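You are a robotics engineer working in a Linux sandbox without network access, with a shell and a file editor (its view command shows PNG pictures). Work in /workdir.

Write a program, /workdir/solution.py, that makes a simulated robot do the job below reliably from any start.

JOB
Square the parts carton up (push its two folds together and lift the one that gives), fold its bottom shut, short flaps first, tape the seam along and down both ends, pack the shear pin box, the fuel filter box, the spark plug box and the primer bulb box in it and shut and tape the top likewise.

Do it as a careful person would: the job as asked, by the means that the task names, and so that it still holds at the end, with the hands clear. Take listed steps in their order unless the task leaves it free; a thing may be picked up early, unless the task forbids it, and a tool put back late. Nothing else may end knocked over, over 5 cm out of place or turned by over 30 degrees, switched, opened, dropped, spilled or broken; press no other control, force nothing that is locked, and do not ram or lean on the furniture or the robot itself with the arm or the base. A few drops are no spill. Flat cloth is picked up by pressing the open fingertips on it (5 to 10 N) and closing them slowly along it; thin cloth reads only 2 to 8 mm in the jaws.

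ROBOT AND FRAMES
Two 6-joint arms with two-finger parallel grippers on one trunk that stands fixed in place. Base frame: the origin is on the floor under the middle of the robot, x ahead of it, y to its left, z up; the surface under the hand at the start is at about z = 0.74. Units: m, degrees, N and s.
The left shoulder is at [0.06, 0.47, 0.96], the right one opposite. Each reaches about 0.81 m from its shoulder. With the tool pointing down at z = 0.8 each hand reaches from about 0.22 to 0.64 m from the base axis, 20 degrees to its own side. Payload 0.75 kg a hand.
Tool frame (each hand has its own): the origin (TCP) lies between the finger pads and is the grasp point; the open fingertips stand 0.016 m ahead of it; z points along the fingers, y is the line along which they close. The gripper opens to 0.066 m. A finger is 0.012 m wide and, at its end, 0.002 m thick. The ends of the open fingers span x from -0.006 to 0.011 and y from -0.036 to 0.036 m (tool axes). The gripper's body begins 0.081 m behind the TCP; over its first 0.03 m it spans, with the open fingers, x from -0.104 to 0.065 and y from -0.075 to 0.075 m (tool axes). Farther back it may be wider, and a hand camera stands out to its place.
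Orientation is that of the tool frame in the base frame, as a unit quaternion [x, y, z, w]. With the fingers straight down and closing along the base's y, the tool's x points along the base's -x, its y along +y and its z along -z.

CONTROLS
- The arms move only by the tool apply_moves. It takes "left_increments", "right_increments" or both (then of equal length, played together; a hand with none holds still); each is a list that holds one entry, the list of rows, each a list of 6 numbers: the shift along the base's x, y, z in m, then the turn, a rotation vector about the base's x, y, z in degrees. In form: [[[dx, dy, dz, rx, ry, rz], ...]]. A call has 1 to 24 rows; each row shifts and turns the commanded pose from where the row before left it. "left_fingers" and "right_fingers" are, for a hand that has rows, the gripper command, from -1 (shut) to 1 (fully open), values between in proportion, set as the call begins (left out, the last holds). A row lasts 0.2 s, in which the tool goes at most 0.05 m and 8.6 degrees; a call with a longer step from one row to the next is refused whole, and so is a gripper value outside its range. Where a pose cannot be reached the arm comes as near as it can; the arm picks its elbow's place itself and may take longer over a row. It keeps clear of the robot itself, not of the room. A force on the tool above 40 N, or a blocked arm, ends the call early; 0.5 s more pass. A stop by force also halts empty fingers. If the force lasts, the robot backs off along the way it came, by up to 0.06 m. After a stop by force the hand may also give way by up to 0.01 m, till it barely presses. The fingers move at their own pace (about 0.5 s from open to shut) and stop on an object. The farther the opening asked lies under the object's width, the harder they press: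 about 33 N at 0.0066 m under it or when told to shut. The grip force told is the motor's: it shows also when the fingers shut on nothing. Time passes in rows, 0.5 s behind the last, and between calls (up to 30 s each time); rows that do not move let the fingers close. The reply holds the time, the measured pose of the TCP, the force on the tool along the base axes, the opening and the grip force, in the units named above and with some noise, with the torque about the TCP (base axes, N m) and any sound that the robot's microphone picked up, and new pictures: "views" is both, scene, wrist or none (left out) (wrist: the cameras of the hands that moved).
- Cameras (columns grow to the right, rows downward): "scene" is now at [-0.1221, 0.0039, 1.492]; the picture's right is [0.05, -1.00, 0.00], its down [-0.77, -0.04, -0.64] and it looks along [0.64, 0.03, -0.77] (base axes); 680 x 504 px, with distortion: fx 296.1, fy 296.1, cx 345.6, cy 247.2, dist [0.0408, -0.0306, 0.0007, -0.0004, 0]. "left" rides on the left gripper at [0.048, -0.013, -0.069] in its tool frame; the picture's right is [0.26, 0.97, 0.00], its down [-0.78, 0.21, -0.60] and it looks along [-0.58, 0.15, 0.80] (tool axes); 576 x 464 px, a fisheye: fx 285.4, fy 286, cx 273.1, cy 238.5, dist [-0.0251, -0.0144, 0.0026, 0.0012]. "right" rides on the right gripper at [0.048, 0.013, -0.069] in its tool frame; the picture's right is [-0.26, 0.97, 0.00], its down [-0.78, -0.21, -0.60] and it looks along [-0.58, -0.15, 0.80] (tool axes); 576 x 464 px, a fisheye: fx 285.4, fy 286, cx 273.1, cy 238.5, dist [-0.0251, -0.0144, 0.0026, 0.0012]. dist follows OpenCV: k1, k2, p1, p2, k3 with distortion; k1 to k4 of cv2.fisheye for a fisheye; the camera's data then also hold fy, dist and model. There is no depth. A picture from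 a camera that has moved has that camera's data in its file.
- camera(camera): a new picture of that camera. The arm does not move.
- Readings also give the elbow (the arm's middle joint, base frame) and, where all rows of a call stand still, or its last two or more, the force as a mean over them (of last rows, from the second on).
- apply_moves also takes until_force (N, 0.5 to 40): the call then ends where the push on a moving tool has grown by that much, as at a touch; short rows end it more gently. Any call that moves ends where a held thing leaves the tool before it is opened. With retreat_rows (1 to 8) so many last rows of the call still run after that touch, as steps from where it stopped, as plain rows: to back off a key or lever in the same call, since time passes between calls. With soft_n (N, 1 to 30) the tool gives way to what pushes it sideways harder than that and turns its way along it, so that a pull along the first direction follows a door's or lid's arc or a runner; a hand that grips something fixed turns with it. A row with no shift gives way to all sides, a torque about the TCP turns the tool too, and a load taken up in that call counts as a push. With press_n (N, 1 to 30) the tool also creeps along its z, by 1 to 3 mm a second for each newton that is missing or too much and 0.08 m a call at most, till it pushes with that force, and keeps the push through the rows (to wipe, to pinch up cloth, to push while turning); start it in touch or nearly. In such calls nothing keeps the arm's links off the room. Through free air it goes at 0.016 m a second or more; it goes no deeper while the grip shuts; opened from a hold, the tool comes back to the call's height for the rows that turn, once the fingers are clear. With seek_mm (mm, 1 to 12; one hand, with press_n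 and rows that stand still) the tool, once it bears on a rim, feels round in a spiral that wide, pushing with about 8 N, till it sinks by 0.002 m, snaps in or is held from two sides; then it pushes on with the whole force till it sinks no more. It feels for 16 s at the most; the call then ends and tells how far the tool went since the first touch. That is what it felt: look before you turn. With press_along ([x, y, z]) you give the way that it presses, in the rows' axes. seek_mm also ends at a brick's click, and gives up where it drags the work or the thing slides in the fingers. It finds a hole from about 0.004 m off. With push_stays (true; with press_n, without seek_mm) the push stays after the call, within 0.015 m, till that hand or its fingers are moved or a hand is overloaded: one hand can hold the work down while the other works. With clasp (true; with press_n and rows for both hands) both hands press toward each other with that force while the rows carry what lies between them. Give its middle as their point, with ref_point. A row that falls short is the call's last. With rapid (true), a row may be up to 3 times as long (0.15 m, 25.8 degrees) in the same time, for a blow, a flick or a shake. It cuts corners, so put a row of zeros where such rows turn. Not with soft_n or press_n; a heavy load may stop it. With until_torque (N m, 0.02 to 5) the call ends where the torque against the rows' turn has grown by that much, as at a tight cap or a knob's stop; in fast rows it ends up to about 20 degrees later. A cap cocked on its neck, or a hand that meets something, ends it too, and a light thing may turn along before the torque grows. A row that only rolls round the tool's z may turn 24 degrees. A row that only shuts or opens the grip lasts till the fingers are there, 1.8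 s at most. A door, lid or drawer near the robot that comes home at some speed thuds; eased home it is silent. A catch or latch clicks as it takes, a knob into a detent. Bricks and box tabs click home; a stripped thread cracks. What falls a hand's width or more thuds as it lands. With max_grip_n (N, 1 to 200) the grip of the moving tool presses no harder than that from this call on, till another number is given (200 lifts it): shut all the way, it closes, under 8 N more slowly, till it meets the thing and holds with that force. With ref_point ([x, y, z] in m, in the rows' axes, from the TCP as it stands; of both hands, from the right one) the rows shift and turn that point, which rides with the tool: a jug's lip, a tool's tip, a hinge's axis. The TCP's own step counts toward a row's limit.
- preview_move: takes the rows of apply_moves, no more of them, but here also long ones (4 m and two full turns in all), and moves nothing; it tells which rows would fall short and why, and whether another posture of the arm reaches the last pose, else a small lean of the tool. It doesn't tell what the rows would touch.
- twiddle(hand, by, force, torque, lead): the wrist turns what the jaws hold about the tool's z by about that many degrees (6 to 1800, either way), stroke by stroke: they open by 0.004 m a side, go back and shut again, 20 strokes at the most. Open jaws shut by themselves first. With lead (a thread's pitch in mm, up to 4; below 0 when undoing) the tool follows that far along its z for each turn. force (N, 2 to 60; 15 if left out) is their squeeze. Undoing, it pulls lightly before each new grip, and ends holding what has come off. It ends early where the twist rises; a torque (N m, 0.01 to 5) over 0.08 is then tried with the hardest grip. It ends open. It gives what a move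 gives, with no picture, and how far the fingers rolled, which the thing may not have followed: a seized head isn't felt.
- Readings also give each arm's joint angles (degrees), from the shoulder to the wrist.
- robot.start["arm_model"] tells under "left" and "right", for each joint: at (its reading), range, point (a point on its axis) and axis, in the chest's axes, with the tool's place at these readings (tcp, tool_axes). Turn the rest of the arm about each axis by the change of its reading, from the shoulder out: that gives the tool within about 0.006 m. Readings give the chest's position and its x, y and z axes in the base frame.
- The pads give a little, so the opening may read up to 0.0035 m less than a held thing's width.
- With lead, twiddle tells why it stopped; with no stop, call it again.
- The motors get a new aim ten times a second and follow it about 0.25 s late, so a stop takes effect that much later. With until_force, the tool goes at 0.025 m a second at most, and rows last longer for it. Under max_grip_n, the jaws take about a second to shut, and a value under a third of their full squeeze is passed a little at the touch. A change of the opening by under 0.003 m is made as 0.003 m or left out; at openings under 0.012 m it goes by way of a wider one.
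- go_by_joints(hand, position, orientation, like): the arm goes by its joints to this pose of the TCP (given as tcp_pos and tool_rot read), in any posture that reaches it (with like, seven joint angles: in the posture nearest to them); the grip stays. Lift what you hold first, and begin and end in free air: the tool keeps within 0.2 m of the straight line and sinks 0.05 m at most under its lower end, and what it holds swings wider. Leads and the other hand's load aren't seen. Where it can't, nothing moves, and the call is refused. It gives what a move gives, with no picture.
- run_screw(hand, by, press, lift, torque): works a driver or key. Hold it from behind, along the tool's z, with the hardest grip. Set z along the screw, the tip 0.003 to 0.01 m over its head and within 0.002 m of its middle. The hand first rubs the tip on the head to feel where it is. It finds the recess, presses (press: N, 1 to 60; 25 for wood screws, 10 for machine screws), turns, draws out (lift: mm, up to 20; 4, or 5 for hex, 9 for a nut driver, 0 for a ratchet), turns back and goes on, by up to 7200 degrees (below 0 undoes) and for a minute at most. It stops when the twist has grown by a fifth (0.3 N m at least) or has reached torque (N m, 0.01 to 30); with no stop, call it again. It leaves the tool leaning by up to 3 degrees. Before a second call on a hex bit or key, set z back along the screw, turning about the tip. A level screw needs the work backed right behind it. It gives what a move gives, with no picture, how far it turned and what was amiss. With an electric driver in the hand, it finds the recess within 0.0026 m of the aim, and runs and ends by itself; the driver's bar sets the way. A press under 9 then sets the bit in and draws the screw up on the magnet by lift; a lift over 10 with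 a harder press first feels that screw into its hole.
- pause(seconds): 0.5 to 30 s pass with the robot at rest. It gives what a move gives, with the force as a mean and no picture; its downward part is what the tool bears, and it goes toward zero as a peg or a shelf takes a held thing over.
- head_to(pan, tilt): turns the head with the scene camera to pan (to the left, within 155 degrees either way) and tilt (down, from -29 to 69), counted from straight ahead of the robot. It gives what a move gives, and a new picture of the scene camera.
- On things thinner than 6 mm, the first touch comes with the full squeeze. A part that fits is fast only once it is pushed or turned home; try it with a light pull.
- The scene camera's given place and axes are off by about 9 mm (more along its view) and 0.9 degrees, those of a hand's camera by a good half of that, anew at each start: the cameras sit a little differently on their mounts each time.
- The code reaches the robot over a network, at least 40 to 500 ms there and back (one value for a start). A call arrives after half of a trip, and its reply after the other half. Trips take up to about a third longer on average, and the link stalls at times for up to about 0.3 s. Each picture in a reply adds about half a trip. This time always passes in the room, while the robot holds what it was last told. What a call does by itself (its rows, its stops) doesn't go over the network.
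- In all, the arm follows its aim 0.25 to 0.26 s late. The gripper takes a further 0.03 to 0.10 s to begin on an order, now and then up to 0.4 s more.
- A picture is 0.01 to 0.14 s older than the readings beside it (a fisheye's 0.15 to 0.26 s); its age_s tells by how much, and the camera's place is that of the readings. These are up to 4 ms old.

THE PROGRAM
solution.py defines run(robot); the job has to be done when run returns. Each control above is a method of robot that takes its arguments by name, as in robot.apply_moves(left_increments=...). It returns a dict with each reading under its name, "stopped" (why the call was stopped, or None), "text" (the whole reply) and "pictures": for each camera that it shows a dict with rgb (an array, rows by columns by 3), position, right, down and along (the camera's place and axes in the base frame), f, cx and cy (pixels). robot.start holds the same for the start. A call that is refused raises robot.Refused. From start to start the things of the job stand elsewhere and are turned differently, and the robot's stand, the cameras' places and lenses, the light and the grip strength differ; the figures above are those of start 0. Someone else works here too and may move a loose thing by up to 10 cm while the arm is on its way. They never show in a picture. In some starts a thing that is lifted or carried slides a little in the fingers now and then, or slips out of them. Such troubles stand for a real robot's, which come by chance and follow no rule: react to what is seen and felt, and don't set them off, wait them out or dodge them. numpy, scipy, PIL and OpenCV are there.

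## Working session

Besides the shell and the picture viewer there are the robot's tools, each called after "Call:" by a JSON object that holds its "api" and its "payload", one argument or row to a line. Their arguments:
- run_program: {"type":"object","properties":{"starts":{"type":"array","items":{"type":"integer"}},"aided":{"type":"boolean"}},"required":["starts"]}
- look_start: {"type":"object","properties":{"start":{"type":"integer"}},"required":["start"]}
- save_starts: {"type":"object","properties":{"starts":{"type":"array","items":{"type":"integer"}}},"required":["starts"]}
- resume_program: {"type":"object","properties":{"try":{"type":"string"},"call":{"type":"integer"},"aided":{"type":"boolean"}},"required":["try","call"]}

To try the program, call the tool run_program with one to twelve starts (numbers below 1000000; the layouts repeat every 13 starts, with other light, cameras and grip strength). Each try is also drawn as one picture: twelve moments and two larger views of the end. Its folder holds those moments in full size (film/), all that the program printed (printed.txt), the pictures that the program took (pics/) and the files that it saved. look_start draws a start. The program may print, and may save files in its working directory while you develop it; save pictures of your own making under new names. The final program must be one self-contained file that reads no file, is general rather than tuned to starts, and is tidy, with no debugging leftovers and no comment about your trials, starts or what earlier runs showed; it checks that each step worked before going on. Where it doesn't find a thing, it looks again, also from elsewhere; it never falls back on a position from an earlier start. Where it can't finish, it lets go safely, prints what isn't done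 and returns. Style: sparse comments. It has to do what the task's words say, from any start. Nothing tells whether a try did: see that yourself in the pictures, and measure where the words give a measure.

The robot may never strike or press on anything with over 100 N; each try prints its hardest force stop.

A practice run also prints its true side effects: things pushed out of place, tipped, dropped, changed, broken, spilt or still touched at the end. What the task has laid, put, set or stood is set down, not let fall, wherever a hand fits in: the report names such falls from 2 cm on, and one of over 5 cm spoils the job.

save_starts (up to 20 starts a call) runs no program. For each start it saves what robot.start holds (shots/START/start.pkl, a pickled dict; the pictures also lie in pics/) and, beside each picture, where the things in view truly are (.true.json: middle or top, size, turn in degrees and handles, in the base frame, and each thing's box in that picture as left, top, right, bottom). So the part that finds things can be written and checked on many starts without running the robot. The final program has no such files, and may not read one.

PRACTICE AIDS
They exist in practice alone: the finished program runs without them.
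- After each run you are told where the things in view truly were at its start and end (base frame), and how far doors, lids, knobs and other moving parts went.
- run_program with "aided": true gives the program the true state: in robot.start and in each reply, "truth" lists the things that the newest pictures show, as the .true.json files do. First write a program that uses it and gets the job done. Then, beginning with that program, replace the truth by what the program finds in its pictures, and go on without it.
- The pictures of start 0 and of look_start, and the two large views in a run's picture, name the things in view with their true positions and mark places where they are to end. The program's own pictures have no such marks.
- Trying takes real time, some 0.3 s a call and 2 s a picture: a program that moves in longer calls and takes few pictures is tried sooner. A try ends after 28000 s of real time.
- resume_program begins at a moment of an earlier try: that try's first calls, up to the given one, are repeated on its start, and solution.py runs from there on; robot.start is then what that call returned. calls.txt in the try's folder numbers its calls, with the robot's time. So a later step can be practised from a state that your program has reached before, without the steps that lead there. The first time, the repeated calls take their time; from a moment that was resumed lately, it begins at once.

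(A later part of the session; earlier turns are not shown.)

```bash
cd /workdir; cat dev/see.py
```

```text
from dataclasses import dataclass, replace
from itertools import product
from scipy.optimize import minimize
from core import *

# ---------------------------------------------------------------- shapes

BOXES = {'shear pin box': ('green', (.066, .044, .024)), 'fuel filter box': ('yellow', (.075, .040, .036)),
         'spark plug box': ('blue', (.090, .026, .026)), 'primer bulb box': ('red', (.052, .036, .032))}
LONG, WIDE, HIGH, FLAP = .104, .074, .048, .07
TABLE_HALF = vec(.38, .69, .3)
RANGES = {'alpha': (0, 135), 'short': (-20, 100), 'left': (-100, 92), 'right': (-100, 92)}
CORNERS = np.array(list(product((-1, 1), repeat=3)), float)


@dataclass
class Block:
    c: np.ndarray
    R: np.ndarray
    half: np.ndarray

    @property
    def yaw(self):
        return heading(self.R[:, 0])

    def corners(self):
        return self.c + CORNERS * self.half @ self.R.T

    def turned(self, angle):
        return replace(self, R=rot(Z, angle) @ self.R)

    def quarters(self):
        """The same block, with its first axis pointing to each of its four sides."""
        return [Block(self.c, rot(Z, 90 * k) @ self.R, self.half[[k % 2, 1 - k % 2, 2]]) for k in range(4)]

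    def near(self, other, within, angle):
        return norm(self.c - other.c) < within and abs(wrap(self.yaw - other.yaw)) < angle

    def distance(self, points):
        d = np.abs((points - self.c) @ self.R) - self.half
        return norm(np.maximum(d, 0)) + np.minimum(d.max(-1), 0)


@dataclass
class Carton:
    """The tube of four walls: lying on a long wall, standing on its flaps, or sitting on its shut bottom."""
    stance: str
    table: float
    x: float
    y: float
    yaw: float
    alpha: float = 90
    short: float = 0
    left: float = 0
    right: float = 0

    @property
    def c(self):
        rise = {'lying': .004 + .07 * sind(self.alpha), 'standing': .119, 'sitting': .05}[self.stance]
        return vec(self.x, self.y, self.table + rise)

    @property
    def R(self):
        """Along the long walls, across them, and along the tube toward the end that is worked on."""
        return rot(Z, self.yaw) @ rot(X, 90 * (self.stance == 'lying'))

    @property
    def top(self):
        return self.c + HIGH * Z

    def near(self, place, within=.015, angle=6):
        return norm(self.c[:2] - place[:2]) < within and abs(wrap(self.yaw - place[2])) < angle

    def panels(self):
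        b = vec(cosd(self.alpha), sind(self.alpha), 0)
        across, below = vec(b[1], -b[0], 0), 90 * (self.stance == 'sitting')
        out = []
        for mid, half, inward, hinge, angle in ((LONG * X, WIDE * b, -across, HIGH - .004, self.short),
                                                (-LONG * X, WIDE * b, across, HIGH - .004, self.short),
                                                (WIDE * b, LONG * X, -Y, HIGH, self.left),
                                                (-WIDE * b, LONG * X, Y, HIGH, self.right)):
            ends = np.array([half, -half])
            out.append(mid + np.r_[ends + hinge * Z, ends[::-1] - hinge * Z])
            for s, bend in ((1, angle), (-1, below)):
                root = mid + .95 * ends + s * hinge * Z
                out.append(np.r_[root, root[::-1] + FLAP * (s * cosd(bend) * Z + sind(bend) * inward)])
        return self.c + np.array(out) @ self.R.T

    def bounds(self):
        local = self.panels().reshape(-1, 3) @ self.R
        return Block(self.R @ (local.max(0) + local.min(0)) / 2, self.R, np.ptp(local, axis=0) / 2)


def flat_carton(x, y, yaw, z):
    return [Block(vec(x, y, z + .004), rot(Z, yaw), vec(.171, .117, .004)).corners()]


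def lying_gun(x, y, yaw, z):
    return [vec(x, y, z + .029) + part @ rot(Z, yaw).T for part in GUN_PARTS]


def ring(r, n=14):
    return r * np.array([[cosd(a), sind(a), 0] for a in np.arange(n) * 360 / n])


ROLL, ROLLER, HANDLE = vec(.037, .0105, 0), vec(.141, -.05, 0), vec(-.0936, -.018, 0)
GUN_PARTS = [ROLL + np.r_[ring(.052) - .024 * Z, ring(.052) + .024 * Z], HANDLE + CORNERS * (.06, .0115, .013)]


# ---------------------------------------------------------------- vision

# direction in the plane of log(red / green) and log(green / blue), its spread, and the least saturation
HUES = {'card': (57, 15, .18), 'tape': (59, 12, .68), 'green': (143, 25, .3), 'yellow': (79, 11, .65),
        'blue': (228, 28, .22), 'red': (12, 17, .5), 'gun': (34, 38, .5)}


def colours(rgb, table):
    """Hue, saturation and brightness, measured against the table's colour."""
    level = np.log((rgb.astype(np.float32) + 8) / (np.float32(table) + 8))
    u, v = level[..., 0] - level[..., 1], level[..., 1] - level[..., 2]
    return np.degrees(np.arctan2(v, u)), np.hypot(u, v), np.exp(level.max(-1))


def evidence(rgb, table, kind):
    """From -1 to 1: whether each pixel has this kind of colour. Dark and glaring pixels tell nothing."""
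    hue, strength, light = colours(rgb, table)
    if kind == 'table':
        return np.clip(np.minimum((.1 - strength) / .03, (.2 - np.abs(np.log(light))) / .05), -1, 1)
    centre, spread, least = HUES[kind]
    w = np.clip(np.minimum((spread - np.abs(wrap(hue - centre))) / 4, (strength / least - 1) / .3), -1, 1)
    telling = strength < 1.5 * least if kind == 'card' else (light < 1.4) | (strength > least)
    return w * np.where(w > 0, light > .42, (light > .62) & telling)


class Sight:
    """A picture straightened around a point, with each pixel's evidence for one kind of colour."""
    SIZE = 280

    def __init__(self, view, centre, radius, kind, scene):
        self.p, self.R = view.p, frame(centre - view.p, view.R[:, 0])
        self.k = self.SIZE / 2 / min(radius / norm(centre - view.p), 1.3)
        g = (np.arange(self.SIZE) - self.SIZE / 2) / self.k
        rays = np.dstack([*np.meshgrid(g, g), np.ones((self.SIZE,) * 2)]) @ self.R.T
        rgb, clear = scene.sample(view, self.p + rays)
        self.w = (evidence(rgb, scene.colour[view.hand], kind) * clear).astype(np.float32)
        if kind in ('card', 'gun'):
            self.w *= scene.backs(self.p, rays, kind) | (self.w < 0)

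    def mask(self, solids):
        mask = np.zeros(self.w.shape, np.uint8)
        for corners in solids:
            c = (corners - self.p) @ self.R
            u = (c[:, :2] / np.maximum(c[:, 2:], .02) * self.k + self.SIZE / 2) * 16
            cv2.fillConvexPoly(mask, cv2.convexHull(u.astype(np.int32)), 1, cv2.LINE_8, 4)
        return mask

    def score(self, solids):
        mask = self.mask(solids)
        return cv2.mean(self.w, mask)[0] * cv2.countNonZero(mask)


def fit(sights, shape, guesses, scale, start=None):
    """Parameters for which the outlines of shape(*parameters) best cover the evidence."""
    def cost(t):
        solids = shape(*t * scale)
        return -sum(s.score(solids) for s in sights)

    def descend(t, size, rounds):
        simplex = t + size * np.r_[np.zeros((1, len(t))), np.eye(len(t))]
        return minimize(cost, t, method='Nelder-Mead',
                        options=dict(initial_simplex=simplex, xatol=.02, fatol=2, maxfev=rounds * len(t))).x

    scale = np.array(scale, float)
    best = min((descend(np.array(g) / scale, 1, 25) for g in guesses), key=cost)
    for size in (-1, .4, -.2):
        best = descend(best, size, 50)
    return best * scale


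def agreement(sights, solids):
    """Share of the evidence in and just round the outlines that they explain, and how much of them is seen."""
    hit = miss = seen = area = 0
    for s in sights:
        mask = s.mask(solids) > 0
        rim = (cv2.dilate(mask.astype(np.uint8), np.ones((25, 25))) > 0) & ~mask
        hit += np.maximum(s.w[mask], 0).sum()
        miss += np.maximum(-s.w[mask], 0).sum() + np.maximum(s.w[rim], 0).sum()
        seen = max(seen, np.abs(s.w[mask]).sum() / (mask.sum() + 1))
    return hit / (hit + miss + 1), seen


class Scene:
    """What the hand cameras have found on the table."""
    carton = gun = handled = None
    CELL = .004
    GRID = np.dstack([*np.meshgrid(np.arange(.1, 1.2, CELL), np.arange(-1, 1, CELL), indexing='ij')])

    def __init__(self, views, points):
        self.z, self.boxes = .745, {}
        self.clear = {h: cv2.erode(clear_pixels([v for v in views if v.hand == h]).astype(np.uint8), np.ones((7, 7)))
                      for h in HANDS}
        self.find_leaflet(points)
        self.find_table(views)

    def solids(self):
        return [self.table, self.leaflet, self.carton.bounds(), *self.loose()]

    def loose(self, but=None):
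        """The gun and the boxes, without the one that is being handled."""
        things = [(name, box) for name, box in self.boxes.items()]
        if self.gun:
            things += [('tape gun', Block(self.gun.c + self.gun.R @ c, self.gun.R, half))
                       for c, half in ((HANDLE, vec(.062, .013, .016)), (.07 * X, vec(.085, .063, .029)))]
        return [block for name, block in things if name not in (self.handled, but)]

    def sample(self, view, points):
        u = view.project(points).astype(np.float32)
        return cv2.remap(view.rgb, u, None, cv2.INTER_LINEAR), cv2.remap(self.clear[view.hand], u, None, cv2.INTER_NEAREST)

    def evidence(self, view, points, kind):
        rgb, clear = self.sample(view, points)
        return evidence(rgb, self.colour[view.hand], kind) * clear

    def level(self, height):
        return np.dstack([self.GRID, np.full(self.GRID.shape[:2], self.z + height)])

    def plan(self, views, kind, height):
        """Mean evidence for a colour on a level over the table, as a map."""
        w = np.array([self.evidence(v, self.level(height), kind) for v in views])
        return w.sum(0) / (np.abs(w).sum(0) + .3)

    def blobs(self, mask, width):
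        """Centre, size and heading of the patches that are this wide, largest first."""
        n = int(width / self.CELL) | 1
        mask = cv2.morphologyEx(mask.astype(np.uint8), cv2.MORPH_OPEN, cv2.getStructuringElement(cv2.MORPH_ELLIPSE, (n, n)))
        found = []
        for outline in sorted(cv2.findContours(mask, cv2.RETR_EXTERNAL, cv2.CHAIN_APPROX_SIMPLE)[0],
                              key=cv2.contourArea, reverse=True):
            c, size, angle = cv2.minAreaRect(self.GRID[outline[:, 0, 1], outline[:, 0, 0]].astype(np.float32))
            found.append((vec(*c), vec(max(size), min(size)), angle + 90 * (size[0] < size[1])))
        return found

    def inland(self, points):
        """How far inside the table's edge."""
        return (self.table.half - np.abs((points - self.table.c) @ self.table.R))[..., :2].min(-1)

    def off_flat(self, points):
        """How far beside the carton; under zero is on it while it lies flat."""
        if self.carton.alpha:
            return np.maximum(self.carton.bounds().distance(points), 0)
        return Block(self.carton.c, rot(Z, self.carton.yaw), vec(.171, .117, 1)).distance(points)

    def resting(self, x, y, yaw, half):
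        return Block(vec(x, y, self.z + half[2] + .008 * (self.off_flat(vec(x, y, self.z)) < 0)), rot(Z, yaw), half)

    def behind_leaflet(self, eye, rays):
        sheet = self.leaflet
        far = (sheet.c - eye) @ sheet.R[:, 0] / (rays @ sheet.R[:, 0] + 1e-12)
        return (far > 0) & (sheet.distance(eye + rays * far[..., None]) < .012)

    def backs(self, eye, rays, kind):
        """Which rays have the bare table behind them, not something of a like colour."""
        def on_level(height):
            return eye + rays * ((self.z + height - eye[2]) / np.minimum(rays[..., 2:], -1e-3))

        plain = (self.inland(on_level(0)) > .008) & ~self.behind_leaflet(eye, rays)
        if self.gun and kind != 'gun':
            plain &= norm(on_level(.025) - self.gun.c - self.gun.R @ vec(.06, 0, 0)) > .105
        return plain

    def sights(self, views, centre, radius, kind, most=6):
        sights = [Sight(v, centre, radius, kind, self) for v in views
                  if unit(centre - v.p) @ v.R[:, 2] > .45]
        return sorted(sights, key=lambda s: -np.abs(s.w[70:210, 70:210]).mean() * s.R[2, 2] ** 2 / (.2 + norm(centre - s.p)))[:most]

    def find_table(self, views):
        points, sheet = self.level(0)[::3, ::3], self.leaflet
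        near = (sheet.distance(points) < .25) & ((points - sheet.c) @ sheet.R[:, 0] < 0)
        self.colour = {}
        for h in HANDS:
            seen = [self.sample(v, points) for v in views if v.hand == h]
            rgb = np.concatenate([rgb[(clear > 0) & near] for rgb, clear in seen])
            rgb = rgb[rgb.max(1) < 1.4 * rgb.min(1)]
            colour = max(rgb[::len(rgb) // 60], key=lambda c: evidence(rgb[::4], c, 'table').sum())
            for _ in range(3):
                colour = np.median(rgb[evidence(rgb, colour, 'table') > 0], 0)
            self.colour[h] = colour
        cells, w = self.GRID[::2, ::2].reshape(-1, 2), self.plan(views, 'table', 0)[::2, ::2].ravel() + .2

        def cost(t):
            inside = TABLE_HALF[:2] - np.abs((cells - t[:2]) @ rot(Z, t[2] * 100)[:2, :2])
            return -w @ np.clip(inside.min(1) / .016 + .5, 0, 1)

        t = min((minimize(cost, np.r_[sheet.c[:2], (sheet.yaw + k) / 100], method='Powell',
                          options=dict(xtol=1e-3, direc=.03 * np.eye(3))) for k in (-15, 15)), key=lambda r: r.fun).x
        self.table = Block(vec(*t[:2], self.z - TABLE_HALF[2]), rot(Z, t[2] * 100), TABLE_HALF)

    def find_leaflet(self, points):
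        """The printed sheet that leans back by 30 degrees behind the work."""
        p = points[(norm(points[:, :2]) < 1.2) & (np.abs(points[:, 2] - self.z - .14) < .12)]

        def on_sheet(yaw):
            R = rot(Z, yaw) @ rot(Y, 30)
            local = (p - self.z * Z) @ R
            for axis, width in ((0, .012), (1, .42)):
                within = np.abs(local[:, axis] - local[:, axis, None] - width / 2) <= width / 2
                local = local[within[within.sum(1).argmax()]]
            return local, R

        local, R = max(map(on_sheet, range(-120, 120)), key=lambda found: len(found[0]))
        if len(local) < 30:
            raise Failed('the leaflet is not found')
        depth = np.median(local[:, 0])
        centre = vec(depth, (local[:, 1].min() + local[:, 1].max()) / 2, .153 + depth * np.tan(np.radians(30)))
        self.leaflet = Block(self.z * Z + R @ centre, R, vec(.003, .213, .153))

    def open_table(self):
        points = self.level(0)
        local = (points - self.leaflet.c) @ self.leaflet.R
        return (self.inland(points) > -.02) & ((local[..., 0] < -.005) | (np.abs(local[..., 1]) > .23))

    def find_flat(self, views):
        """The flat carton, its yaw pointing to the fold that lifts, and the table's height under it."""
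        for c, size, yaw in self.blobs((self.plan(views, 'card', .01) > 0) & self.open_table(), .08):
            sights = self.sights(views, vec(*c, self.z), .28, 'card', 8)
            x, y, yaw, z = fit(sights, flat_carton, [(*c, yaw, self.z)], (.01, .01, 3, .005))
            share, seen = agreement(sights, flat_carton(x, y, yaw, z))
            if share < .85 or seen < .4:
                continue
            e, n, _ = rot(Z, yaw).T
            across = np.r_[-.11:-.055:.004, .055:.11:.004]
            points = vec(x, y, z + .008) + np.r_[-.06:.0601:.001][:, None, None] * e + across[:, None] * n
            shades = [rgb.mean((1, 2)) for rgb, clear in (self.sample(v, points) for v in views) if clear.all()]
            shade = sum(s / np.median(s) for s in shades)
            slot_ahead = shade[80:100].min() < shade[20:40].min()
            return Carton('lying', z, x, y, wrap(yaw + 180 * slot_ahead), alpha=0)

    def fit_carton(self, views, guess, *free):
        """The carton near a guess, with some angles left free, and how well it explains the pictures."""
        names = ('x', 'y', 'yaw', *dict.fromkeys(free))

        def carton(*values):
            return replace(guess, **{k: np.clip(v, *RANGES.get(k, (-999, 999))) for k, v in zip(names, values)})

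        def shape(*values):
            if guess.alpha == 0 and not free:
                return flat_carton(*values, self.z)
            return carton(*values).panels()

        sights = self.sights(views, guess.c, .3, 'card')
        values = fit(sights, shape, [[getattr(guess, k) for k in names]], (.012, .012, 6, 12, 12, 12, 12)[:len(names)])
        share, seen = agreement(sights, shape(*values))
        return carton(*values), share * (seen > .3)

    def fit_gun(self, views, guess):
        """The gun near a guess, if the outline fits and the handle is red."""
        sights = self.sights(views, vec(*guess[:2], self.z + .03), .24, 'gun')
        x, y, yaw = fit(sights, lambda *t: lying_gun(*t, self.z), [guess], (.01, .01, 4))
        share, seen = agreement(sights, lying_gun(x, y, yaw, self.z))
        gun = Block(vec(x, y, self.z + .029), rot(Z, yaw), vec(.154, .063, .029))
        handle = gun.c + (HANDLE + np.arange(-.05, .05, .004)[None, :, None] * X) @ gun.R.T
        red = max(self.evidence(v, handle, 'red').mean() for v in views)
        return gun if share > .7 and seen > .3 and red > .2 else None

    def find_gun(self, views):
        def about_roll(x, y, yaw):
            return (*(vec(x, y, 0) - rot(Z, yaw) @ ROLL)[:2], yaw)

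        spots = [c for c, _, _ in self.blobs((self.plan(views, 'gun', .04) > 0) & self.open_table(), .06)]
        for c in sorted(spots, key=lambda c: norm(c - self.gun.c[:2]) if self.gun else 0):
            sights = self.sights(views, vec(*c, self.z + .03), .24, 'gun')
            c = fit(sights, lambda x, y: lying_gun(*about_roll(x, y, 0), self.z)[:1], [c], (.02, .02))
            gun = self.fit_gun(views, max((about_roll(*c, yaw) for yaw in range(-180, 180, 5)),
                                          key=lambda g: sum(s.score(lying_gun(*g, self.z)) for s in sights)))
            if gun:
                return gun

    def find_box(self, name, views):
        kind, size = BOXES[name]
        mask = cv2.morphologyEx((self.plan(views, kind, .022) > 0).astype(np.uint8), cv2.MORPH_CLOSE, np.ones((3, 3))) & self.open_table()
        if self.gun:
            mask &= np.minimum(norm(self.level(.029) - self.gun.c - self.gun.R @ ROLL) - .055,
                               Block(self.gun.c + self.gun.R @ HANDLE, self.gun.R, vec(.07, .022, 1)).distance(self.level(0))) > 0
        found = []
        for c, extent, yaw in self.blobs(mask, .012)[:3]:
            sights = self.sights(views, vec(*c, self.z + .015), .085, kind, 4)
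            for order in ((0, 1, 2), (0, 2, 1)):
                half = np.array(size)[list(order)] / 2
                box = self.resting(*fit(sights, lambda *t: [self.resting(*t, half).corners()],
                                        [(*c, yaw + k) for k in (0, 60, 120)], (.006, .006, 15)), half)
                share, seen = agreement(sights, [box.corners()])
                strayed = name in self.boxes and norm(box.c - self.boxes[name].c) > .15
                found.append((share * (seen > .3) - .08 * (order[1] == 2) - .15 * strayed, box))
        share, box = max(found, key=lambda f: f[0], default=(0, None))
        return box if share > .6 else None

    def tape_on(self, views, start, along, normal, length):
        """For every 2 mm of a line on the carton, whether it is redder than the card to its sides."""
        across = np.array([-.047, 0, .047])[:, None] + np.r_[-.008:.009:.002]
        points = start + np.arange(0, length, .002)[:, None, None] * along + across.reshape(-1, 1) * np.cross(along, normal)
        found = np.zeros(len(points), bool)
        for view in views:
            if unit(view.p - points.mean((0, 1))) @ normal > .3:
                rgb, clear = self.sample(view, points)
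                red = np.where(clear, np.log(cv2.blur(rgb, (1, 3)) + 8.) @ (1, -1, 0), np.nan)
                left, middle, right = red.reshape(-1, *across.shape).mean(2).T
                found |= middle - np.fmax(left, right) > .04
        return found

    def is_packed(self, name, views, box):
        """Whether a good part of a box's top shows within the carton's walls; yellow may be burnt out to white."""
        kind, points = BOXES[name][0], self.level(box.c[2] + box.half[2] - self.z)
        points = points[Block(self.carton.c, self.carton.R, vec(LONG - .01, WIDE - .006, 1)).distance(points) < 0][None]
        shown = np.zeros(points.shape[:2], bool)
        for view in views:
            shown |= self.evidence(view, points, kind) > 0
            shown |= (kind == 'yellow') & (self.sample(view, points)[0][..., :2].min(-1) > 225)
        return shown.sum() * self.CELL ** 2 > box.half[0] * box.half[1]

    def find_held(self, name, view, box):
        """A box between the fingers, which may have slid or swung about the line on which they close."""
        along, across, down = view.tool[1].T

        def block(x, z, swing):
            return Block(box.c + x * along + z * down, rot(across, swing) @ box.R, box.half)

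        sights = [Sight(view, box.c, .075, BOXES[name][0], self)]
        found = block(*fit(sights, lambda *t: [block(*t).corners()], [(0, 0, 0)], (.005, .004, 6)))
        return found if agreement(sights, [found.corners()])[0] > .6 else None
```

```bash
cd /workdir; cat dev/work.py
```

```text
from contextlib import suppress
from see import *

# ---------------------------------------------------------------- room for the arms

TIP, EDGE = vec(0, 0, .016), vec(-.006, 0, .016)
OPEN, HOVER, HOME = {h: 1 for h in HANDS}, .08, vec(29, -20, 111, 0, 79, 0)
PLATFORM = Block(vec(-.1, 0, .7), np.eye(3), vec(.284, .62, .136))
FINGERS = np.array([(0, s * y, z, r) for s in (-1, 1) for y, z, r in
                    ((.034, .011, .005), (.04, -.015, .013), (.044, -.048, .024))])
GRIPPER = np.array([(x, y, -.086, .014) for x in (-.016, .01) for y in (-.06, 0, .06)]
                   + [(.05, 0, -.08, .018), (-.09, 0, -.118, .034), (0, 0, -.14, .04), (0, 0, -.2, .045)])
GRIP = vec(-.058, -.018, 0)
GUN = np.array([(*ROLL + p, .03) for p in ring(.026, 6)] + [(*ROLLER + w * Z, .018) for w in (-.012, .012)]
               + [(*HANDLE + u * X, .016) for u in (-.046, -.02, .006, .032)])


def placed(balls, p, R):
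    return np.c_[p + balls[:, :3] @ R.T, balls[:, 3]]


def gaps(block, balls):
    return block.distance(balls[..., :3]) - balls[..., 3]


def short_of(least, value):
    return np.maximum(1 - np.asarray(value) / least, 0)


def touch(point, R, tip=TIP, force=FREE[:3]):
    """The tool pose that has this spot of the fingers at a point and pushes with a force."""
    return point - R @ tip, R, wrench(force, R @ tip)


def solve(hand, first, *later):
    """Joint angles for a pose; the wrist is bent the other way round only if that suits the later poses far better."""
    def room(q):
        least = margin(q)
        for p, R, *_ in later:
            q = inverse(hand, p, R, q)
            least = min(least, margin(q))
        return least

    q = inverse(hand, *first[:2])
    if q is not None and later and min(room(wrap(other_wrist(q))), 25) > room(q) + 8:
        q = wrap(other_wrist(q))
    if margin(q) < 0:
        raise Failed(f'the {hand} hand does not reach {np.round(first[0], 3)}')
    return q


def opening(width):
    return min(width / .033 - 1, 1)


class Hands(Robot):
    """The arms in the scene, with what they hold."""
    scene = None

    def __init__(self, robot):
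        super().__init__(robot)
        self.held, self.put_back = {h: GUN[:0] for h in HANDS}, {}

    def body(self, hand, q):
        p, R, _, at = chain(hand, q[:6])
        forearm = np.c_[at[3] + np.outer((.2, .4, .6, .8), at[2] - at[3]), [.035] * 4]
        return np.r_[placed(np.r_[FINGERS, self.held[hand], GRIPPER], p, R), forearm]

    def both(self, pose, values, **extra):
        self.follow({h: [pose(h, v) for v in values] for h in HANDS}, **extra)

    def spot(self, hand, tip):
        p, R = self.pose(hand)
        return p + R @ tip

    def clearance(self, tracks):
        """The room between the arms at every stop of the tracks, and then that to each thing."""
        n = len(next(iter(tracks.values())))
        bodies = {h: np.array([self.body(h, q) for q in tracks[h]] if h in tracks else [self.body(h, self.arm[h].q)] * n)
                  for h in HANDS}
        left, right = bodies['left'][:, :, None], bodies['right'][:, None]
        room = [(norm(left[..., :3] - right[..., :3]) - left[..., 3] - right[..., 3]).min((1, 2))]
        return room + [gaps(block, bodies[h]).min(1) for h in tracks for block in [PLATFORM, *self.scene.solids()]]

    def crowding(self, tracks):
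        return (short_of(.035, self.clearance(tracks)) ** 2).sum()

    def angles(self, hand, to):
        return solve(hand, to) if isinstance(to, tuple) else to

    def go_home(self, *hands):
        self.travel({h: HOME for h in hands}, hold=0)

    def route(self, goal):
        """The tracks to these joint angles that keep best clear."""
        now, home = {h: self.arm[h].q for h in goal}, {h: HOME for h in goal}

        def raised(stop):
            return {h: q - vec(0, 14, 0, 0, 0, 0) for h, q in stop.items()}

        def tracks(stops):
            legs = [self.between(a, b) for a, b in zip([now] + stops, stops)]
            return {h: np.concatenate([leg[h] for leg in legs]) for h in goal}

        detours = [[], [raised(goal)], [raised(now), raised(goal)], [raised(now), home, raised(goal)]]
        return min((tracks(stops + [goal]) for stops in detours),
                   key=lambda t: self.crowding(t) + .01 * sum(map(len, t.values())))

    def travel(self, poses, **extra):
        """Through free air to poses or joint angles; an idle hand makes way."""
        goal = {h: self.angles(h, to) for h, to in poses.items()}
        idle = [h for h in HANDS if h not in goal and not self.arm[h].push.any() and not len(self.held[h])]
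        if idle and self.clearance(self.route(goal))[0].min() < .05:
            self.play(self.route({h: HOME for h in idle}), hold=0)
        tracks = self.route(goal)
        bends = np.array([np.r_[self.arm[h].q[4], track[:, 4]] for h, track in tracks.items()])
        straight = np.flatnonzero((np.abs(bends[bends.min(1) * bends.max(1) < 0, 1:]) < 16).any(0))
        if len(straight):  # only a move by joints takes a wrist through its straight position
            first, last = straight[0], min(straight[-1] + 1, bends.shape[1] - 2)
            if first:
                self.play({h: track[:first] for h, track in tracks.items()}, hold=0)
            for h, track in tracks.items():
                self.anchor(h, track[last])
            tracks = {h: track[last:] for h, track in tracks.items()}
        self.play(tracks, **extra)
        if any(self.joints(h)[4] * q[4] < -200 for h, q in goal.items()):
            raise Failed('a wrist is bent the wrong way')

    def viewpoint(self, hand, target, head, dip=50, far=.36):
        R = aim(head, 65 - dip)
        return target - far * aim(head, 90 - dip)[:, 2] - R @ vec(.048, 0, -.069), R

    def watch(self, target, hands=HANDS, dip=50, far=.36):
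        """Pictures of a place, each hand looking from its own side."""
        poses = {}
        for h in hands:
            head = heading(target - shoulder(h))
            for lower, back in product(range(dip, 20, -8), (far, far + .08, far + .16)):
                q = inverse(h, *self.viewpoint(h, target, head - 12 * SIDE[h], lower, back))
                if margin(q) > 8 and q[2] > 30:
                    poses[h] = q
                    break
        if not poses:
            return []
        self.travel(poses, fingers={h: 1 for h in poses})
        return self.look(*poses)

    def face(self, target, normal):
        """A picture of a wall, from as nearly in front of it as a hand can get."""
        options = []
        for h, aside, dip, far in product(HANDS, range(-80, 81, 10), range(20, 71, 10), (.18, .24)):
            q = inverse(h, *self.viewpoint(h, target, heading(-normal) + aside, dip, far))
            if margin(q) > 8 and q[2] > 30:
                room = min(gaps(block, self.body(h, q)).min() for block in [PLATFORM, *self.scene.solids()])
                options.append((min(cosd(aside) * cosd(dip), .75) + .002 * dip + .01 * (h == 'right') - (room < .03), h, q))
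        _, h, q = max(options, key=lambda option: option[0])
        self.travel({other: q if other == h else HOME for other in HANDS}, fingers=OPEN)
        return self.look(h)


# ---------------------------------------------------------------- motions

def gun_frame(head, pitch):
    """The gun on edge, pointing along a heading and pitched up from level."""
    return rot(Z, head) @ rot(Y, -pitch) @ frame(Y, X)


# slanting along the handle, the pads hold the gun against twisting
GUN_GRIP = aim(0, 40, 180)


class Motions(Hands):
    """The single steps of the job. Each leaves in the scene what it expects to have done."""

    def expect(self, holds, complaint):
        if not holds:
            raise Failed(complaint)

    def carton_is(self, **changes):
        self.scene.carton = replace(self.scene.carton, **changes)

    def holds_nothing(self, hand):
        self.held[hand], self.arm[hand].load = GUN[:0], Arm.load
        self.put_back.pop(hand, None)

    def pinch(self, *hands):
        self.play({h: [self.arm[h].q] for h in hands}, fingers={h: -1 for h in hands}, hold=4, max_grip_n=200)
        self.expect(all(.0008 < self.width(h) < .009 for h in hands), 'the fingers missed the flap')

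    def let_go(self, *hands, to=.3):
        self.play({h: [self.arm[h].q] for h in hands}, fingers={h: to for h in hands}, hold=4, max_grip_n=200)

    def grasp(self, box, R):
        return touch(box.c + (box.half[2] - .012) * Z, R)[:2]

    def box_below(self, h, name):
        return self.scene.boxes[name]

    def take_box(self, h, name, box, R):
        """Returns the box as it lies in the tool's frame."""
        self.scene.boxes[name] = box
        p = self.grasp(box, R)[0]
        self.travel({h: (p + HOVER * Z, R)}, fingers={h: 1}, hold=0)
        self.scene.handled = name
        self.move(h, p + .035 * Z)
        seen = self.box_below(h, name)
        self.expect(seen.near(box, .015, 15), f'the {name} has been moved')
        p, R = self.grasp(seen, seen.R @ box.R.T @ R)
        self.move(h, p + .025 * Z, R, grip=opening(2 * seen.half[1] + .02))
        self.settle(h)
        self.move(h, p, step=.008)
        self.settle(h)
        self.move(h, grip=-1, max_grip_n=12, hold=10)
        self.expect(abs(self.width(h) - 2 * seen.half[1]) < .008, f'the fingers missed the {name}')
        p, R = self.pose(h)
        inhand = Block((seen.c - p) @ R * (1, 0, 1), R.T @ seen.R, seen.half)
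        self.held[h] = np.c_[inhand.c + (inhand.corners() - inhand.c) * .7, [.006] * 8]
        self.shift(h, .06 * Z, hold=0)
        return inhand

    def holding(self, inhand, box):
        """The tool pose that brings a held box to this place."""
        R = box.R @ inhand.R.T
        return box.c - R @ inhand.c, R

    def put_box(self, h, name, inhand, box, above):
        p, R = self.holding(inhand, box)
        self.move(h, p + above * Z, R)
        self.settle(h)
        self.move(h, p + .002 * Z, step=.01)
        self.let_go(h, to=opening(self.width(h) + .009))
        self.holds_nothing(h)
        self.move(h, p + above * Z, hold=0)
        self.scene.boxes[name], self.scene.handled = box, None

    def slide(self, hands, x, y, yaw):
        """Drag the flat carton under the fingertips; it takes two hands to turn it."""
        flat = self.scene.carton
        twist, way = wrap(yaw - flat.yaw), vec(x - flat.x, y - flat.y, 0)
        across = rot(Z, 90 - twist / 2)[:, 0]
        radius = min(vec(.14, .09) / (np.abs(across @ rot(Z, flat.yaw))[:2] + 1e-6)) * (len(hands) - 1)

        def pose(h, t, up=0, force=0):
            point = vec(flat.x, flat.y, flat.table + .011 + up) + t * way + rot(Z, t * twist) @ across * radius * SIDE[h]
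            drag = unit(way + np.cross(Z, across) * np.radians(twist) * radius * SIDE[h]) * (0 < t < 1)
            return touch(point, aim(heading(point - shoulder(h)), 25, 150), EDGE, force * (.45 * drag - Z))

        self.travel({h: pose(h, 0, .06) for h in hands}, fingers={h: -1 for h in hands}, hold=0)
        self.follow({h: [pose(h, 0, .01)] for h in hands})
        self.settle(*hands)
        self.follow({h: [pose(h, t, 0, 7) for t in np.linspace(0, 1, 12)] for h in hands}, step=.012)
        self.follow({h: [pose(h, 1), pose(h, 1, .06)] for h in hands}, hold=0)
        self.carton_is(x=x, y=y, yaw=yaw)

    def square(self, rise=.002, end=104):
        """Push the two folds together and lift the one that gives, with the left hand as a stop."""
        tube = self.scene.carton
        c, e, fold = vec(tube.x, tube.y, 0), tube.R[:, 0], .1 + .07 * cosd(tube.alpha)
        hinge = c + (.2 - fold) * e
        tilt = {'left': 45, 'right': 30}
        level = {h: tube.table + .012 * sind(tilt[h]) for h in HANDS}

        def beside(h, gap, up, force=0, lean=0):
            point = c - SIDE[h] * (fold + gap) * e + (level[h] + up) * Z
            return touch(point, aim(heading(SIDE[h] * e), tilt[h] + lean), EDGE, -force * Z)

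        def arc(angle, radius=.128):
            point = hinge + (tube.table + .004) * Z + radius * (cosd(angle) * e + sind(angle) * Z)
            return touch(point, aim(heading(-e), tilt['right']), EDGE)

        self.travel({h: beside(h, .022, .07) for h in HANDS}, fingers=OPEN, hold=0)
        self.both(lambda h, up: beside(h, .022, up), [.008])
        self.settle(*HANDS)
        self.both(lambda h, force: beside(h, .022, -.002, force), [0, 5], step=.005, hold=3)
        level = {h: self.spot(h, EDGE)[2] for h in HANDS}
        felt = np.mean([level[h] - .012 * sind(tilt[h]) for h in HANDS])
        self.scene.z = np.clip(felt, tube.table - .004, tube.table + .005)
        self.both(lambda h, up: beside(h, .014, up), [.006, rise])
        self.settle(*HANDS, within=.0008)
        self.both(lambda h, gap: beside(h, gap, rise), [.004, -.011 if tube.alpha < 8 else 0], step=.005)
        angles = np.r_[max(tube.alpha - 15, 5):end:5, end]
        self.follow({'right': [arc(a) for a in angles[angles < 60]]}, step=.005, hold=0)
        self.move('left', *beside('left', -.005, rise + .003, 0, 9), hold=0)
        self.follow({'right': [arc(a) for a in angles[angles >= 60]]}, step=.005, hold=15)
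        for alpha in (end, 45):
            x, y = (hinge + (.07 * cosd(alpha) - .1) * e)[:2]
            self.carton_is(table=self.scene.z, x=x, y=y, alpha=alpha)
        self.follow({'right': [arc(a) for a in (92, 80, 68, 56, 44)] + [arc(36, .15), arc(36, .19), arc(48, .24)]},
                    step=.01, hold=0)
        self.follow({'left': [beside('left', .015, .012, 0, 9), beside('left', .04, .1)]}, hold=0)

    def stand(self, x, y, bend=40, slant=25):
        """Take the tube by the near flap of its upper wall and stand it on its far end."""
        tube, h = self.scene.carton, 'right'
        e, n = tube.R[:, 0], tube.R[:, 2]
        root = .048 * n + (.002 + .07 * sind(tube.alpha)) * Z + .07 * cosd(tube.alpha) * e

        def pose(t, up=0):
            Q, flap = rot(-e, 90 * t), rot(-e, 90 * t + bend * (1 - t))
            centre = vec(tube.x + t * (x - tube.x), tube.y + t * (y - tube.y),
                         tube.table + up + .119 * sind(90 * t) + (tube.c[2] - tube.table) * cosd(90 * t))
            z = -flap @ (n * cosd(slant) + e * sind(slant))
            return centre + Q @ root + .047 * flap @ n, frame(z, np.cross(z, flap @ Z))

        p, R = pose(0, -.024)
        self.travel({h: (p + .04 * n + .08 * Z, R)}, fingers={h: 1}, hold=0)
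        self.move(h, p + .04 * n)
        self.settle(h)
        self.move(h, p, step=.01)
        self.move(h, *pose(0), grip=-1, step=.005)
        self.pinch(h)
        self.follow({h: [pose(t, .003 + .024 * t * t) for t in np.linspace(.1, 1, 10)]}, step=.012, spin=4, hold=4)
        self.move(h, *pose(1), step=.004)
        self.let_go(h)
        self.shift(h, .06 * Z, hold=0)
        self.carton_is(stance='standing', x=x, y=y, alpha=tube.alpha - 6)

    def shear(self, x, y, yaw):
        """Work the corner creases by the two long flaps till the tube stays square."""
< truncated lines 320-323 >
... m, _ = rot(Z, start.yaw + t * wrap(yaw - start.yaw)).T
            centre = start.top + t * vec(x - start.x, y - start.y, 0) + (FLAP - .012 + up) * Z
            wall = .07 * (cosd(alpha) * a + sind(alpha) * m) + .002 * m
            return centre + SIDE[h] * (wall - .045 * a), aim(heading(SIDE[h] * a), 40)

        self.travel({h: pose(h, 0, start.alpha, .06) for h in HANDS}, fingers={h: .5 for h in HANDS}, hold=0)
        self.both(lambda h, alpha: pose(h, 0, alpha), [start.alpha])
        self.settle(*HANDS)
        self.pinch(*HANDS)
        self.both(lambda h, alpha: pose(h, 1, alpha), [65, 80, 95, 110, 120, 130, 143], step=.01, hold=3)
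        self.both(lambda h, alpha: pose(h, 1, alpha), [125, 110, 100, 90], step=.01)
        self.let_go(*HANDS)
        self.both(lambda h, up: pose(h, 1, 90, up), [.06], hold=0)
        self.carton_is(x=x, y=y, yaw=yaw, alpha=90)

    def fold_short(self, depth=.04, gap=.0185):
        """Each hand folds a short flap in with one finger and nips it toward its wall, so that it springs back level."""
        carton = self.scene.carton
        a, m, _ = carton.R.T
        out = {h: -SIDE[h] * a for h in HANDS}
        if abs(a[1]) > .7:
            R = {h: aim(heading(-out[h]), 15, 90 * SIDE[h]) for h in HANDS}
            aside, come = 0, {h: .06 * Z + .01 * out[h] for h in HANDS}
        else:
            R = {h: rot(np.cross(Z, out[h]), t) @ aim(heading(-SIDE[h] * m), 34) for h, t in zip(HANDS, (12, -5))}
            aside, come = .02, {h: .03 * Z + .12 * SIDE[h] * m + .01 * out[h] for h in HANDS}
        hinge = {h: carton.top - .004 * Z + .1 * out[h] - SIDE[h] * aside * m for h in HANDS}
        inner = {h: -np.sign(R[h][:, 1] @ out[h]) * Y for h in HANDS}

        def pose(h, angle, off=0, by=0):
            along, face = cosd(angle) * Z - sind(angle) * out[h], cosd(angle) * out[h] + sind(angle) * Z
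            return touch(hinge[h] + .044 * along + (.004 + off) * face + by, R[h], TIP + .033 * inner[h],
                         -face * np.clip(angle / 45, 0, 2))

        def astride(h):
            return touch(hinge[h] - depth * Z + (.003 - gap) * out[h], R[h], TIP + gap / 2 * inner[h])

        self.travel({h: pose(h, 0, .014, come[h]) for h in HANDS}, fingers=OPEN, hold=0)
        self.both(lambda h, off: pose(h, 0, off), [.022, .014])
        self.settle(*HANDS)
        self.follow({h: [pose(h, t) for t in range(0, 121, 15)] + [astride(h)] for h in HANDS}, step=.008)
        self.settle(*HANDS, within=.002)
        with suppress(Stopped):  # a nip that barely touches counts as a lost hold
            self.let_go(*HANDS, to=opening(gap))
        self.play({h: [self.arm[h].q] for h in HANDS}, hold=22)  # the crease takes its set slowly
        self.let_go(*HANDS, to=1)
        self.both(pose, [120, 105, 90, 70], step=.008, hold=0)
        self.both(lambda h, up: pose(h, 70, 0, come[h] + up * Z), [.04], hold=0)
        self.carton_is(short=90)

    def turn_by_flap(self, x, y, yaw):
        """Lift the standing carton by a long flap and set it down elsewhere."""
        start, h = self.scene.carton, 'right'
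        first, last = wrap(vec(start.yaw, yaw) + 135, 180) - 135

        def pose(t, up):
            a, m, _ = rot(Z, first + t * (last - first)).T
            centre = start.top + t * vec(x - start.x, y - start.y, 0)
            return centre + .072 * m + (FLAP - .014 + up) * Z, aim(heading(-a), 40)

        self.travel({'left': HOME, h: pose(0, .06)}, fingers={h: .5}, hold=0)
        self.move(h, *pose(0, 0))
        self.settle(h)
        self.pinch(h)
        self.follow({h: [pose(t, .012) for t in np.linspace(0, 1, 13)]}, hold=0)
        self.move(h, *pose(1, 0), step=.006)
        self.let_go(h)
        self.move(h, *pose(1, .06), hold=0)
        self.carton_is(x=x, y=y, yaw=yaw)

    def on_lid(self, aside, force=0, up=0, back=.04):
        """The left hand's fingertips on the lid: on the seam one to each flap, else both beside the tape."""
        carton = self.scene.carton
        a, m, _ = carton.R.T
        return touch(carton.top - back * a + aside * m + (.006 + up) * Z, aim(heading(-m) + 35 * (aside == 0), 55), TIP, -force * Z)

    def fold_long(self):
        """Fold the long flaps down, each while the other hand steadies the carton; the left stays and holds both."""
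        carton = self.scene.carton
        a, m, _ = carton.R.T
        R = {'left': aim(heading(-m), 55), 'right': aim(heading(m), 45)}

        def pose(h, angle, radius, off=0, force=0):
            out = SIDE[h] * m
            along, face = cosd(angle) * Z - sind(angle) * out, cosd(angle) * out + sind(angle) * Z
            return touch(carton.top + .072 * out + radius * along + (.003 + off) * face, R[h], TIP, -force * face)

        def fold(h):
            return [pose(h, t, .048, 0, min(1.5 + t / 10, 4)) for t in range(0, 76, 15)] + [pose(h, 90, .048, .004, 11)]

        self.travel({h: pose(h, 0, .09, .11) for h in HANDS}, fingers=OPEN, hold=0)
        self.both(lambda h, radius: pose(h, 0, radius, .08), [.022])
        self.settle(*HANDS)
        self.both(lambda h, off: pose(h, 0, .03, off), [.025], step=.007, hold=0)
        self.follow({'left': [pose('left', 0, .032, 0, 3 * cosd(t)) for t in (90, 45, *range(15, 91, 15))],
                     'right': [pose('right', 0, .048, .012), *fold('right')]}, step=.007)
        self.follow({'left': [pose('left', 0, .04, .008), *fold('left')]}, step=.007)
        self.expect(all((self.spot(h, TIP) - carton.top) @ m * SIDE[h] < .04 for h in HANDS), 'a long flap jams')
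        self.carton_is(left=90, right=90)
        self.follow({'left': [self.on_lid(.024, 0, .01, 0), self.on_lid(.02, 0, .012), self.on_lid(0, 0, .012)]}, step=.008)
        self.settle('left', within=.002)
        self.move('left', *self.on_lid(0, 12), step=.006)
        self.follow({'right': [pose('right', 90, .048, .03), pose('right', 0, .1, .1)]}, hold=0)

    def gun_pose(self, roller, G, force=FREE[:3]):
        return touch(roller, G @ GUN_GRIP, (ROLLER - GRIP) @ GUN_GRIP, force)

    def gun_on_its_nose(self, gun, t, up):
        """The gun with its roller end on the table, from lying (0) to hanging (1) under the hand."""
        G = turn(t * turn_of(gun_frame(150, -105) @ gun.R.T)) @ gun.R
        roller = gun.c + gun.R @ GRIP + G @ (ROLLER - GRIP)
        nose = .0125 * norm(G[2, :2]) + .029 * abs(G[2, 2])
        return self.gun_pose(vec(*roller[:2], self.scene.z + nose + up), G)

    def holds_gun(self, grip=GRIP, R=GUN_GRIP, weight=4):
        self.held['right'] = placed(GUN, -grip @ R, R.T)
        self.arm['right'].load = weight, (.022 * X - grip) @ R

    def gun_is_there(self):
        return True

    def grip_gun(self, p, R):
        h = 'right'
        self.travel({h: (p + HOVER * Z, R)}, fingers={h: 1}, hold=0)
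        self.scene.handled = 'tape gun'
        self.move(h, p + .035 * Z)
        self.expect(self.gun_is_there(), 'the tape gun has been moved')
        self.settle(h)
        self.move(h, p, step=.01)
        self.move(h, grip=-1, hold=4, max_grip_n=200)
        self.expect(.016 < self.width(h) < .032, 'the fingers missed the tape gun')

    def release_gun(self, gun):
        h = 'right'
        self.let_go(h, to=1)
        self.holds_nothing(h)
        self.shift(h, .07 * Z, hold=0)
        self.scene.gun, self.scene.handled = gun, None

    def drag_gun(self, to, R):
        """Slide the gun over the table by the end of its handle."""
        gun, grip = self.scene.gun, HANDLE - .044 * X
        self.grip_gun(gun.c + gun.R @ grip, gun.R @ R)
        self.holds_gun(grip, R, 0)
        self.move('right', to.c + to.R @ grip, to.R @ R, step=.012, spin=3)
        self.settle('right', within=.004)
        self.release_gun(to)

    def take_gun(self):
        gun, h = self.scene.gun, 'right'
        self.grip_gun(*self.gun_on_its_nose(gun, 0, 0)[:2])
        self.holds_gun(weight=2)
        self.follow({h: [self.gun_on_its_nose(gun, t, .002) for t in np.linspace(0, 1, 16)]}, hold=0)
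        self.holds_gun()
        self.move(h, *self.gun_on_its_nose(gun, 1, .1))
        self.expect(self.width(h) > .016, 'the tape gun has left the hand')

    def lay_gun(self, gun):
        h = 'right'
        self.travel({h: self.gun_on_its_nose(gun, 1, .1)}, hold=0)
        self.move(h, *self.gun_on_its_nose(gun, 1, .014))
        self.holds_gun(weight=2)
        self.follow({h: [self.gun_on_its_nose(gun, t, .008 * min(4 * t, 1)) for t in np.linspace(1, 0, 16)]}, hold=0)
        self.arm[h].load = Arm.load
        self.move(h, *self.gun_on_its_nose(gun, 0, 0))
        self.release_gun(gun)

    def tape(self, low=-150, start=-.046, depth=-.063, cut=-.042):
        """Roll the tape up the far wall, along the seam and down the near wall, feeling for each face, and cut it.

        Returns whether it went on in one piece."""
        carton, h, r = self.scene.carton, 'right', .0125
        a, top, end = carton.R[:, 0], carton.top + .002 * Z, LONG + r
        lid = 0

        def pose(s, z, pitch, along=0, up=0):
            return self.gun_pose(top + s * a + (z + lid) * Z, gun_frame(heading(-a), pitch), along * a + up * Z)

        def roll(*stops):
            """Returns where the roller has got to, along the seam and in height."""
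            self.follow({h: [pose(*stop) for stop in stops]}, step=.006, spin=3)
            self.expect(self.width(h) > .016, 'the tape gun has left the hand')
            return ((self.spot(h, (ROLLER - GRIP) @ GUN_GRIP) - top) @ carton.R)[::2]

        def along_lid(s, pitch, drag=-2):
            got, height = roll((s, r, pitch, drag, -8))
            self.expect(abs(got - s) < .016 and abs(height - r) < .02, 'the roller is caught')
            return height - r

        def meet_wall(s, z, pitch, way):
            """Inward till the tape starts, the gun begins to pry the jaws open, or the roller to climb the edge."""
            heard, least = self.listen(), np.inf
            for s in s + way * np.arange(0, .029, .004):
                got, height = roll((s, z, pitch, 2.5 * way))
                signs = vec(self.width(h) / .0005, height / .0045)
                least = np.minimum(least, signs)
                if heard('rip') and way < 0 or (signs - least).max() > 1 or (s - got) * way > .011:
                    break
            return s, got

        self.move('left', *self.on_lid(0, 15))
        self.travel({h: pose(end + .02, .02, -100)}, hold=0)
        self.move(h, *pose(end + .014, start, -100))
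        self.settle(h)
        on_the_way = self.listen()
        s, got = meet_wall(end, start, -100, -1)
        landing = np.clip(got - .017, .085, .1)
        roll((s - .002, start + .006, -100, -3, 1.5), (s - .002, .004, -100, -3, 1.5), (landing + .004, .024, -100, -2, 1),
             (landing, .022, -100))
        for _ in range(2):
            lid = along_lid(landing, -100, -1)
        heard = self.listen()
        for drag in (-2, 0):
            lid = along_lid(.035, -90, drag)
        self.expect(heard('rip'), 'the tape does not take')
        self.follow({'left': [self.on_lid(0), self.on_lid(0, 0, .015), self.on_lid(.048, 0, .015),
                              self.on_lid(.048), self.on_lid(.048, 18)]}, step=.008)
        for s in (-.02, -.075):
            lid = along_lid(s, -90)
        roll((-.078, r, -110, 0, -7), (-.078, r - .003, low, 0, -8))
        for s in -end - vec(.005, .013, .021):
            if roll((s, r - .003, low, -1, -8), (s, -.01, low))[1] < lid:
                break
        s, _ = meet_wall(s + .006, -.01, low, 1)
        self.expect(roll((s + .002, -.02, low, 3, -1), (s + .005, -.032, low, 3, -1))[1] < lid - .018, 'the roller is caught')
        roll((s + .01, depth, low, 3, -1))
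        whole, heard = not on_the_way('snap'), self.listen()
        for pitch in range(low, -107, 6):
            if not heard('snap'):
                roll((s + .006, cut, pitch, 3))
        roll((s - .012, cut, -125), (s - .035, cut, -120), (s - .035, .04, -115))
        return whole

    def leave_lid(self):
        self.follow({'left': [self.on_lid(.048, 0, .06), self.on_lid(.14, 0, .12)]}, hold=0)

    def clasp(self, x, y, yaw, flip=False):
        """Carry the carton between the fingertips of both hands, or turn it over on the way."""
        start, half = self.scene.carton, WIDE

        def pose(h, t, force=0, up=0, gap=0, lean=0):
            Q, angle = rot(Z, start.yaw + t * wrap(yaw - start.yaw)), 180 * t * flip
            T, out = Q @ rot(Y, -angle), SIDE[h] * Q[:, 1]
            height = .104 * sind(angle) + max(.118 * cosd(angle), -.05 * cosd(angle)) if flip else start.c[2] - start.table + .005
            centre = vec(start.x + t * (x - start.x), start.y + t * (y - start.y), start.table + height + up)
            R = T @ aim(-90 * SIDE[h], 90 + 14 * t, 180) if flip else T @ aim(-90 * SIDE[h], 80)
            return touch(centre + .01 * T[:, 2] + (half + gap) * out, rot(np.cross(out, Z), lean) @ R, EDGE, -force * out)

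        self.travel({h: solve(h, pose(h, 0, 0, .12, .085, 35), *(pose(h, t / 6) for t in range(7))) for h in HANDS},
                    fingers=OPEN, hold=0)
        self.follow({h: [pose(h, 0, 0, .01, .08, 30), pose(h, 0, 0, 0, .012)] for h in HANDS})
        self.settle(*HANDS)
        self.both(lambda h, force: pose(h, 0, force), [0, 11], step=.006)
        half = norm(self.spot('left', EDGE) - self.spot('right', EDGE)) / 2
        self.expect(abs(half - WIDE) < .015, 'the hands missed the carton')
        self.both(lambda h, t: pose(h, t, 11, .018 if flip else .012), np.linspace(0, 1, 33 if flip else 4),
                  step=.02 if flip else .01, hold=0)
        self.both(lambda h, t: pose(h, t, 11, 0, 0, 6 * flip), [1], step=.005)
        self.follow({h: [pose(h, 1, 0, 0, .003, 6 * flip), pose(h, 1, 0, .01, .08, 30), pose(h, 1, 0, .14, .085, 35)]
                     for h in HANDS}, step=.015, hold=0)
        self.carton_is(x=x, y=y, yaw=yaw)
        if flip:
            self.carton_is(stance='sitting', short=0, left=0, right=0)

    def splay(self, end=105):
        """Bend the long flaps outward, out of the hands' way."""
        carton = self.scene.carton
        m = carton.R[:, 1]

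        def pose(h, angle, radius=.05, off=0):
            out = SIDE[h] * m
            along, face = cosd(angle) * Z + sind(angle) * out, sind(angle) * Z - cosd(angle) * out
            R = aim(heading(-out), 10, 90)
            return touch(carton.top + .072 * out + radius * along + (.003 + off) * face, R,
                         TIP - .034 * np.sign(R[:, 1] @ out) * Y)

        self.travel({h: pose(h, 0, .11, .015) for h in HANDS}, fingers=OPEN, hold=0)
        self.both(lambda h, off: pose(h, 0, .05, off), [.012])
        self.settle(*HANDS)
        self.both(pose, [*range(0, 91, 15), end], step=.008, hold=3)
        self.both(pose, [90, 70, 55], step=.008, hold=0)
        self.both(lambda h, off: pose(h, 55, .09, off), [.07], hold=0)
        self.carton_is(left=-50, right=-50)
```

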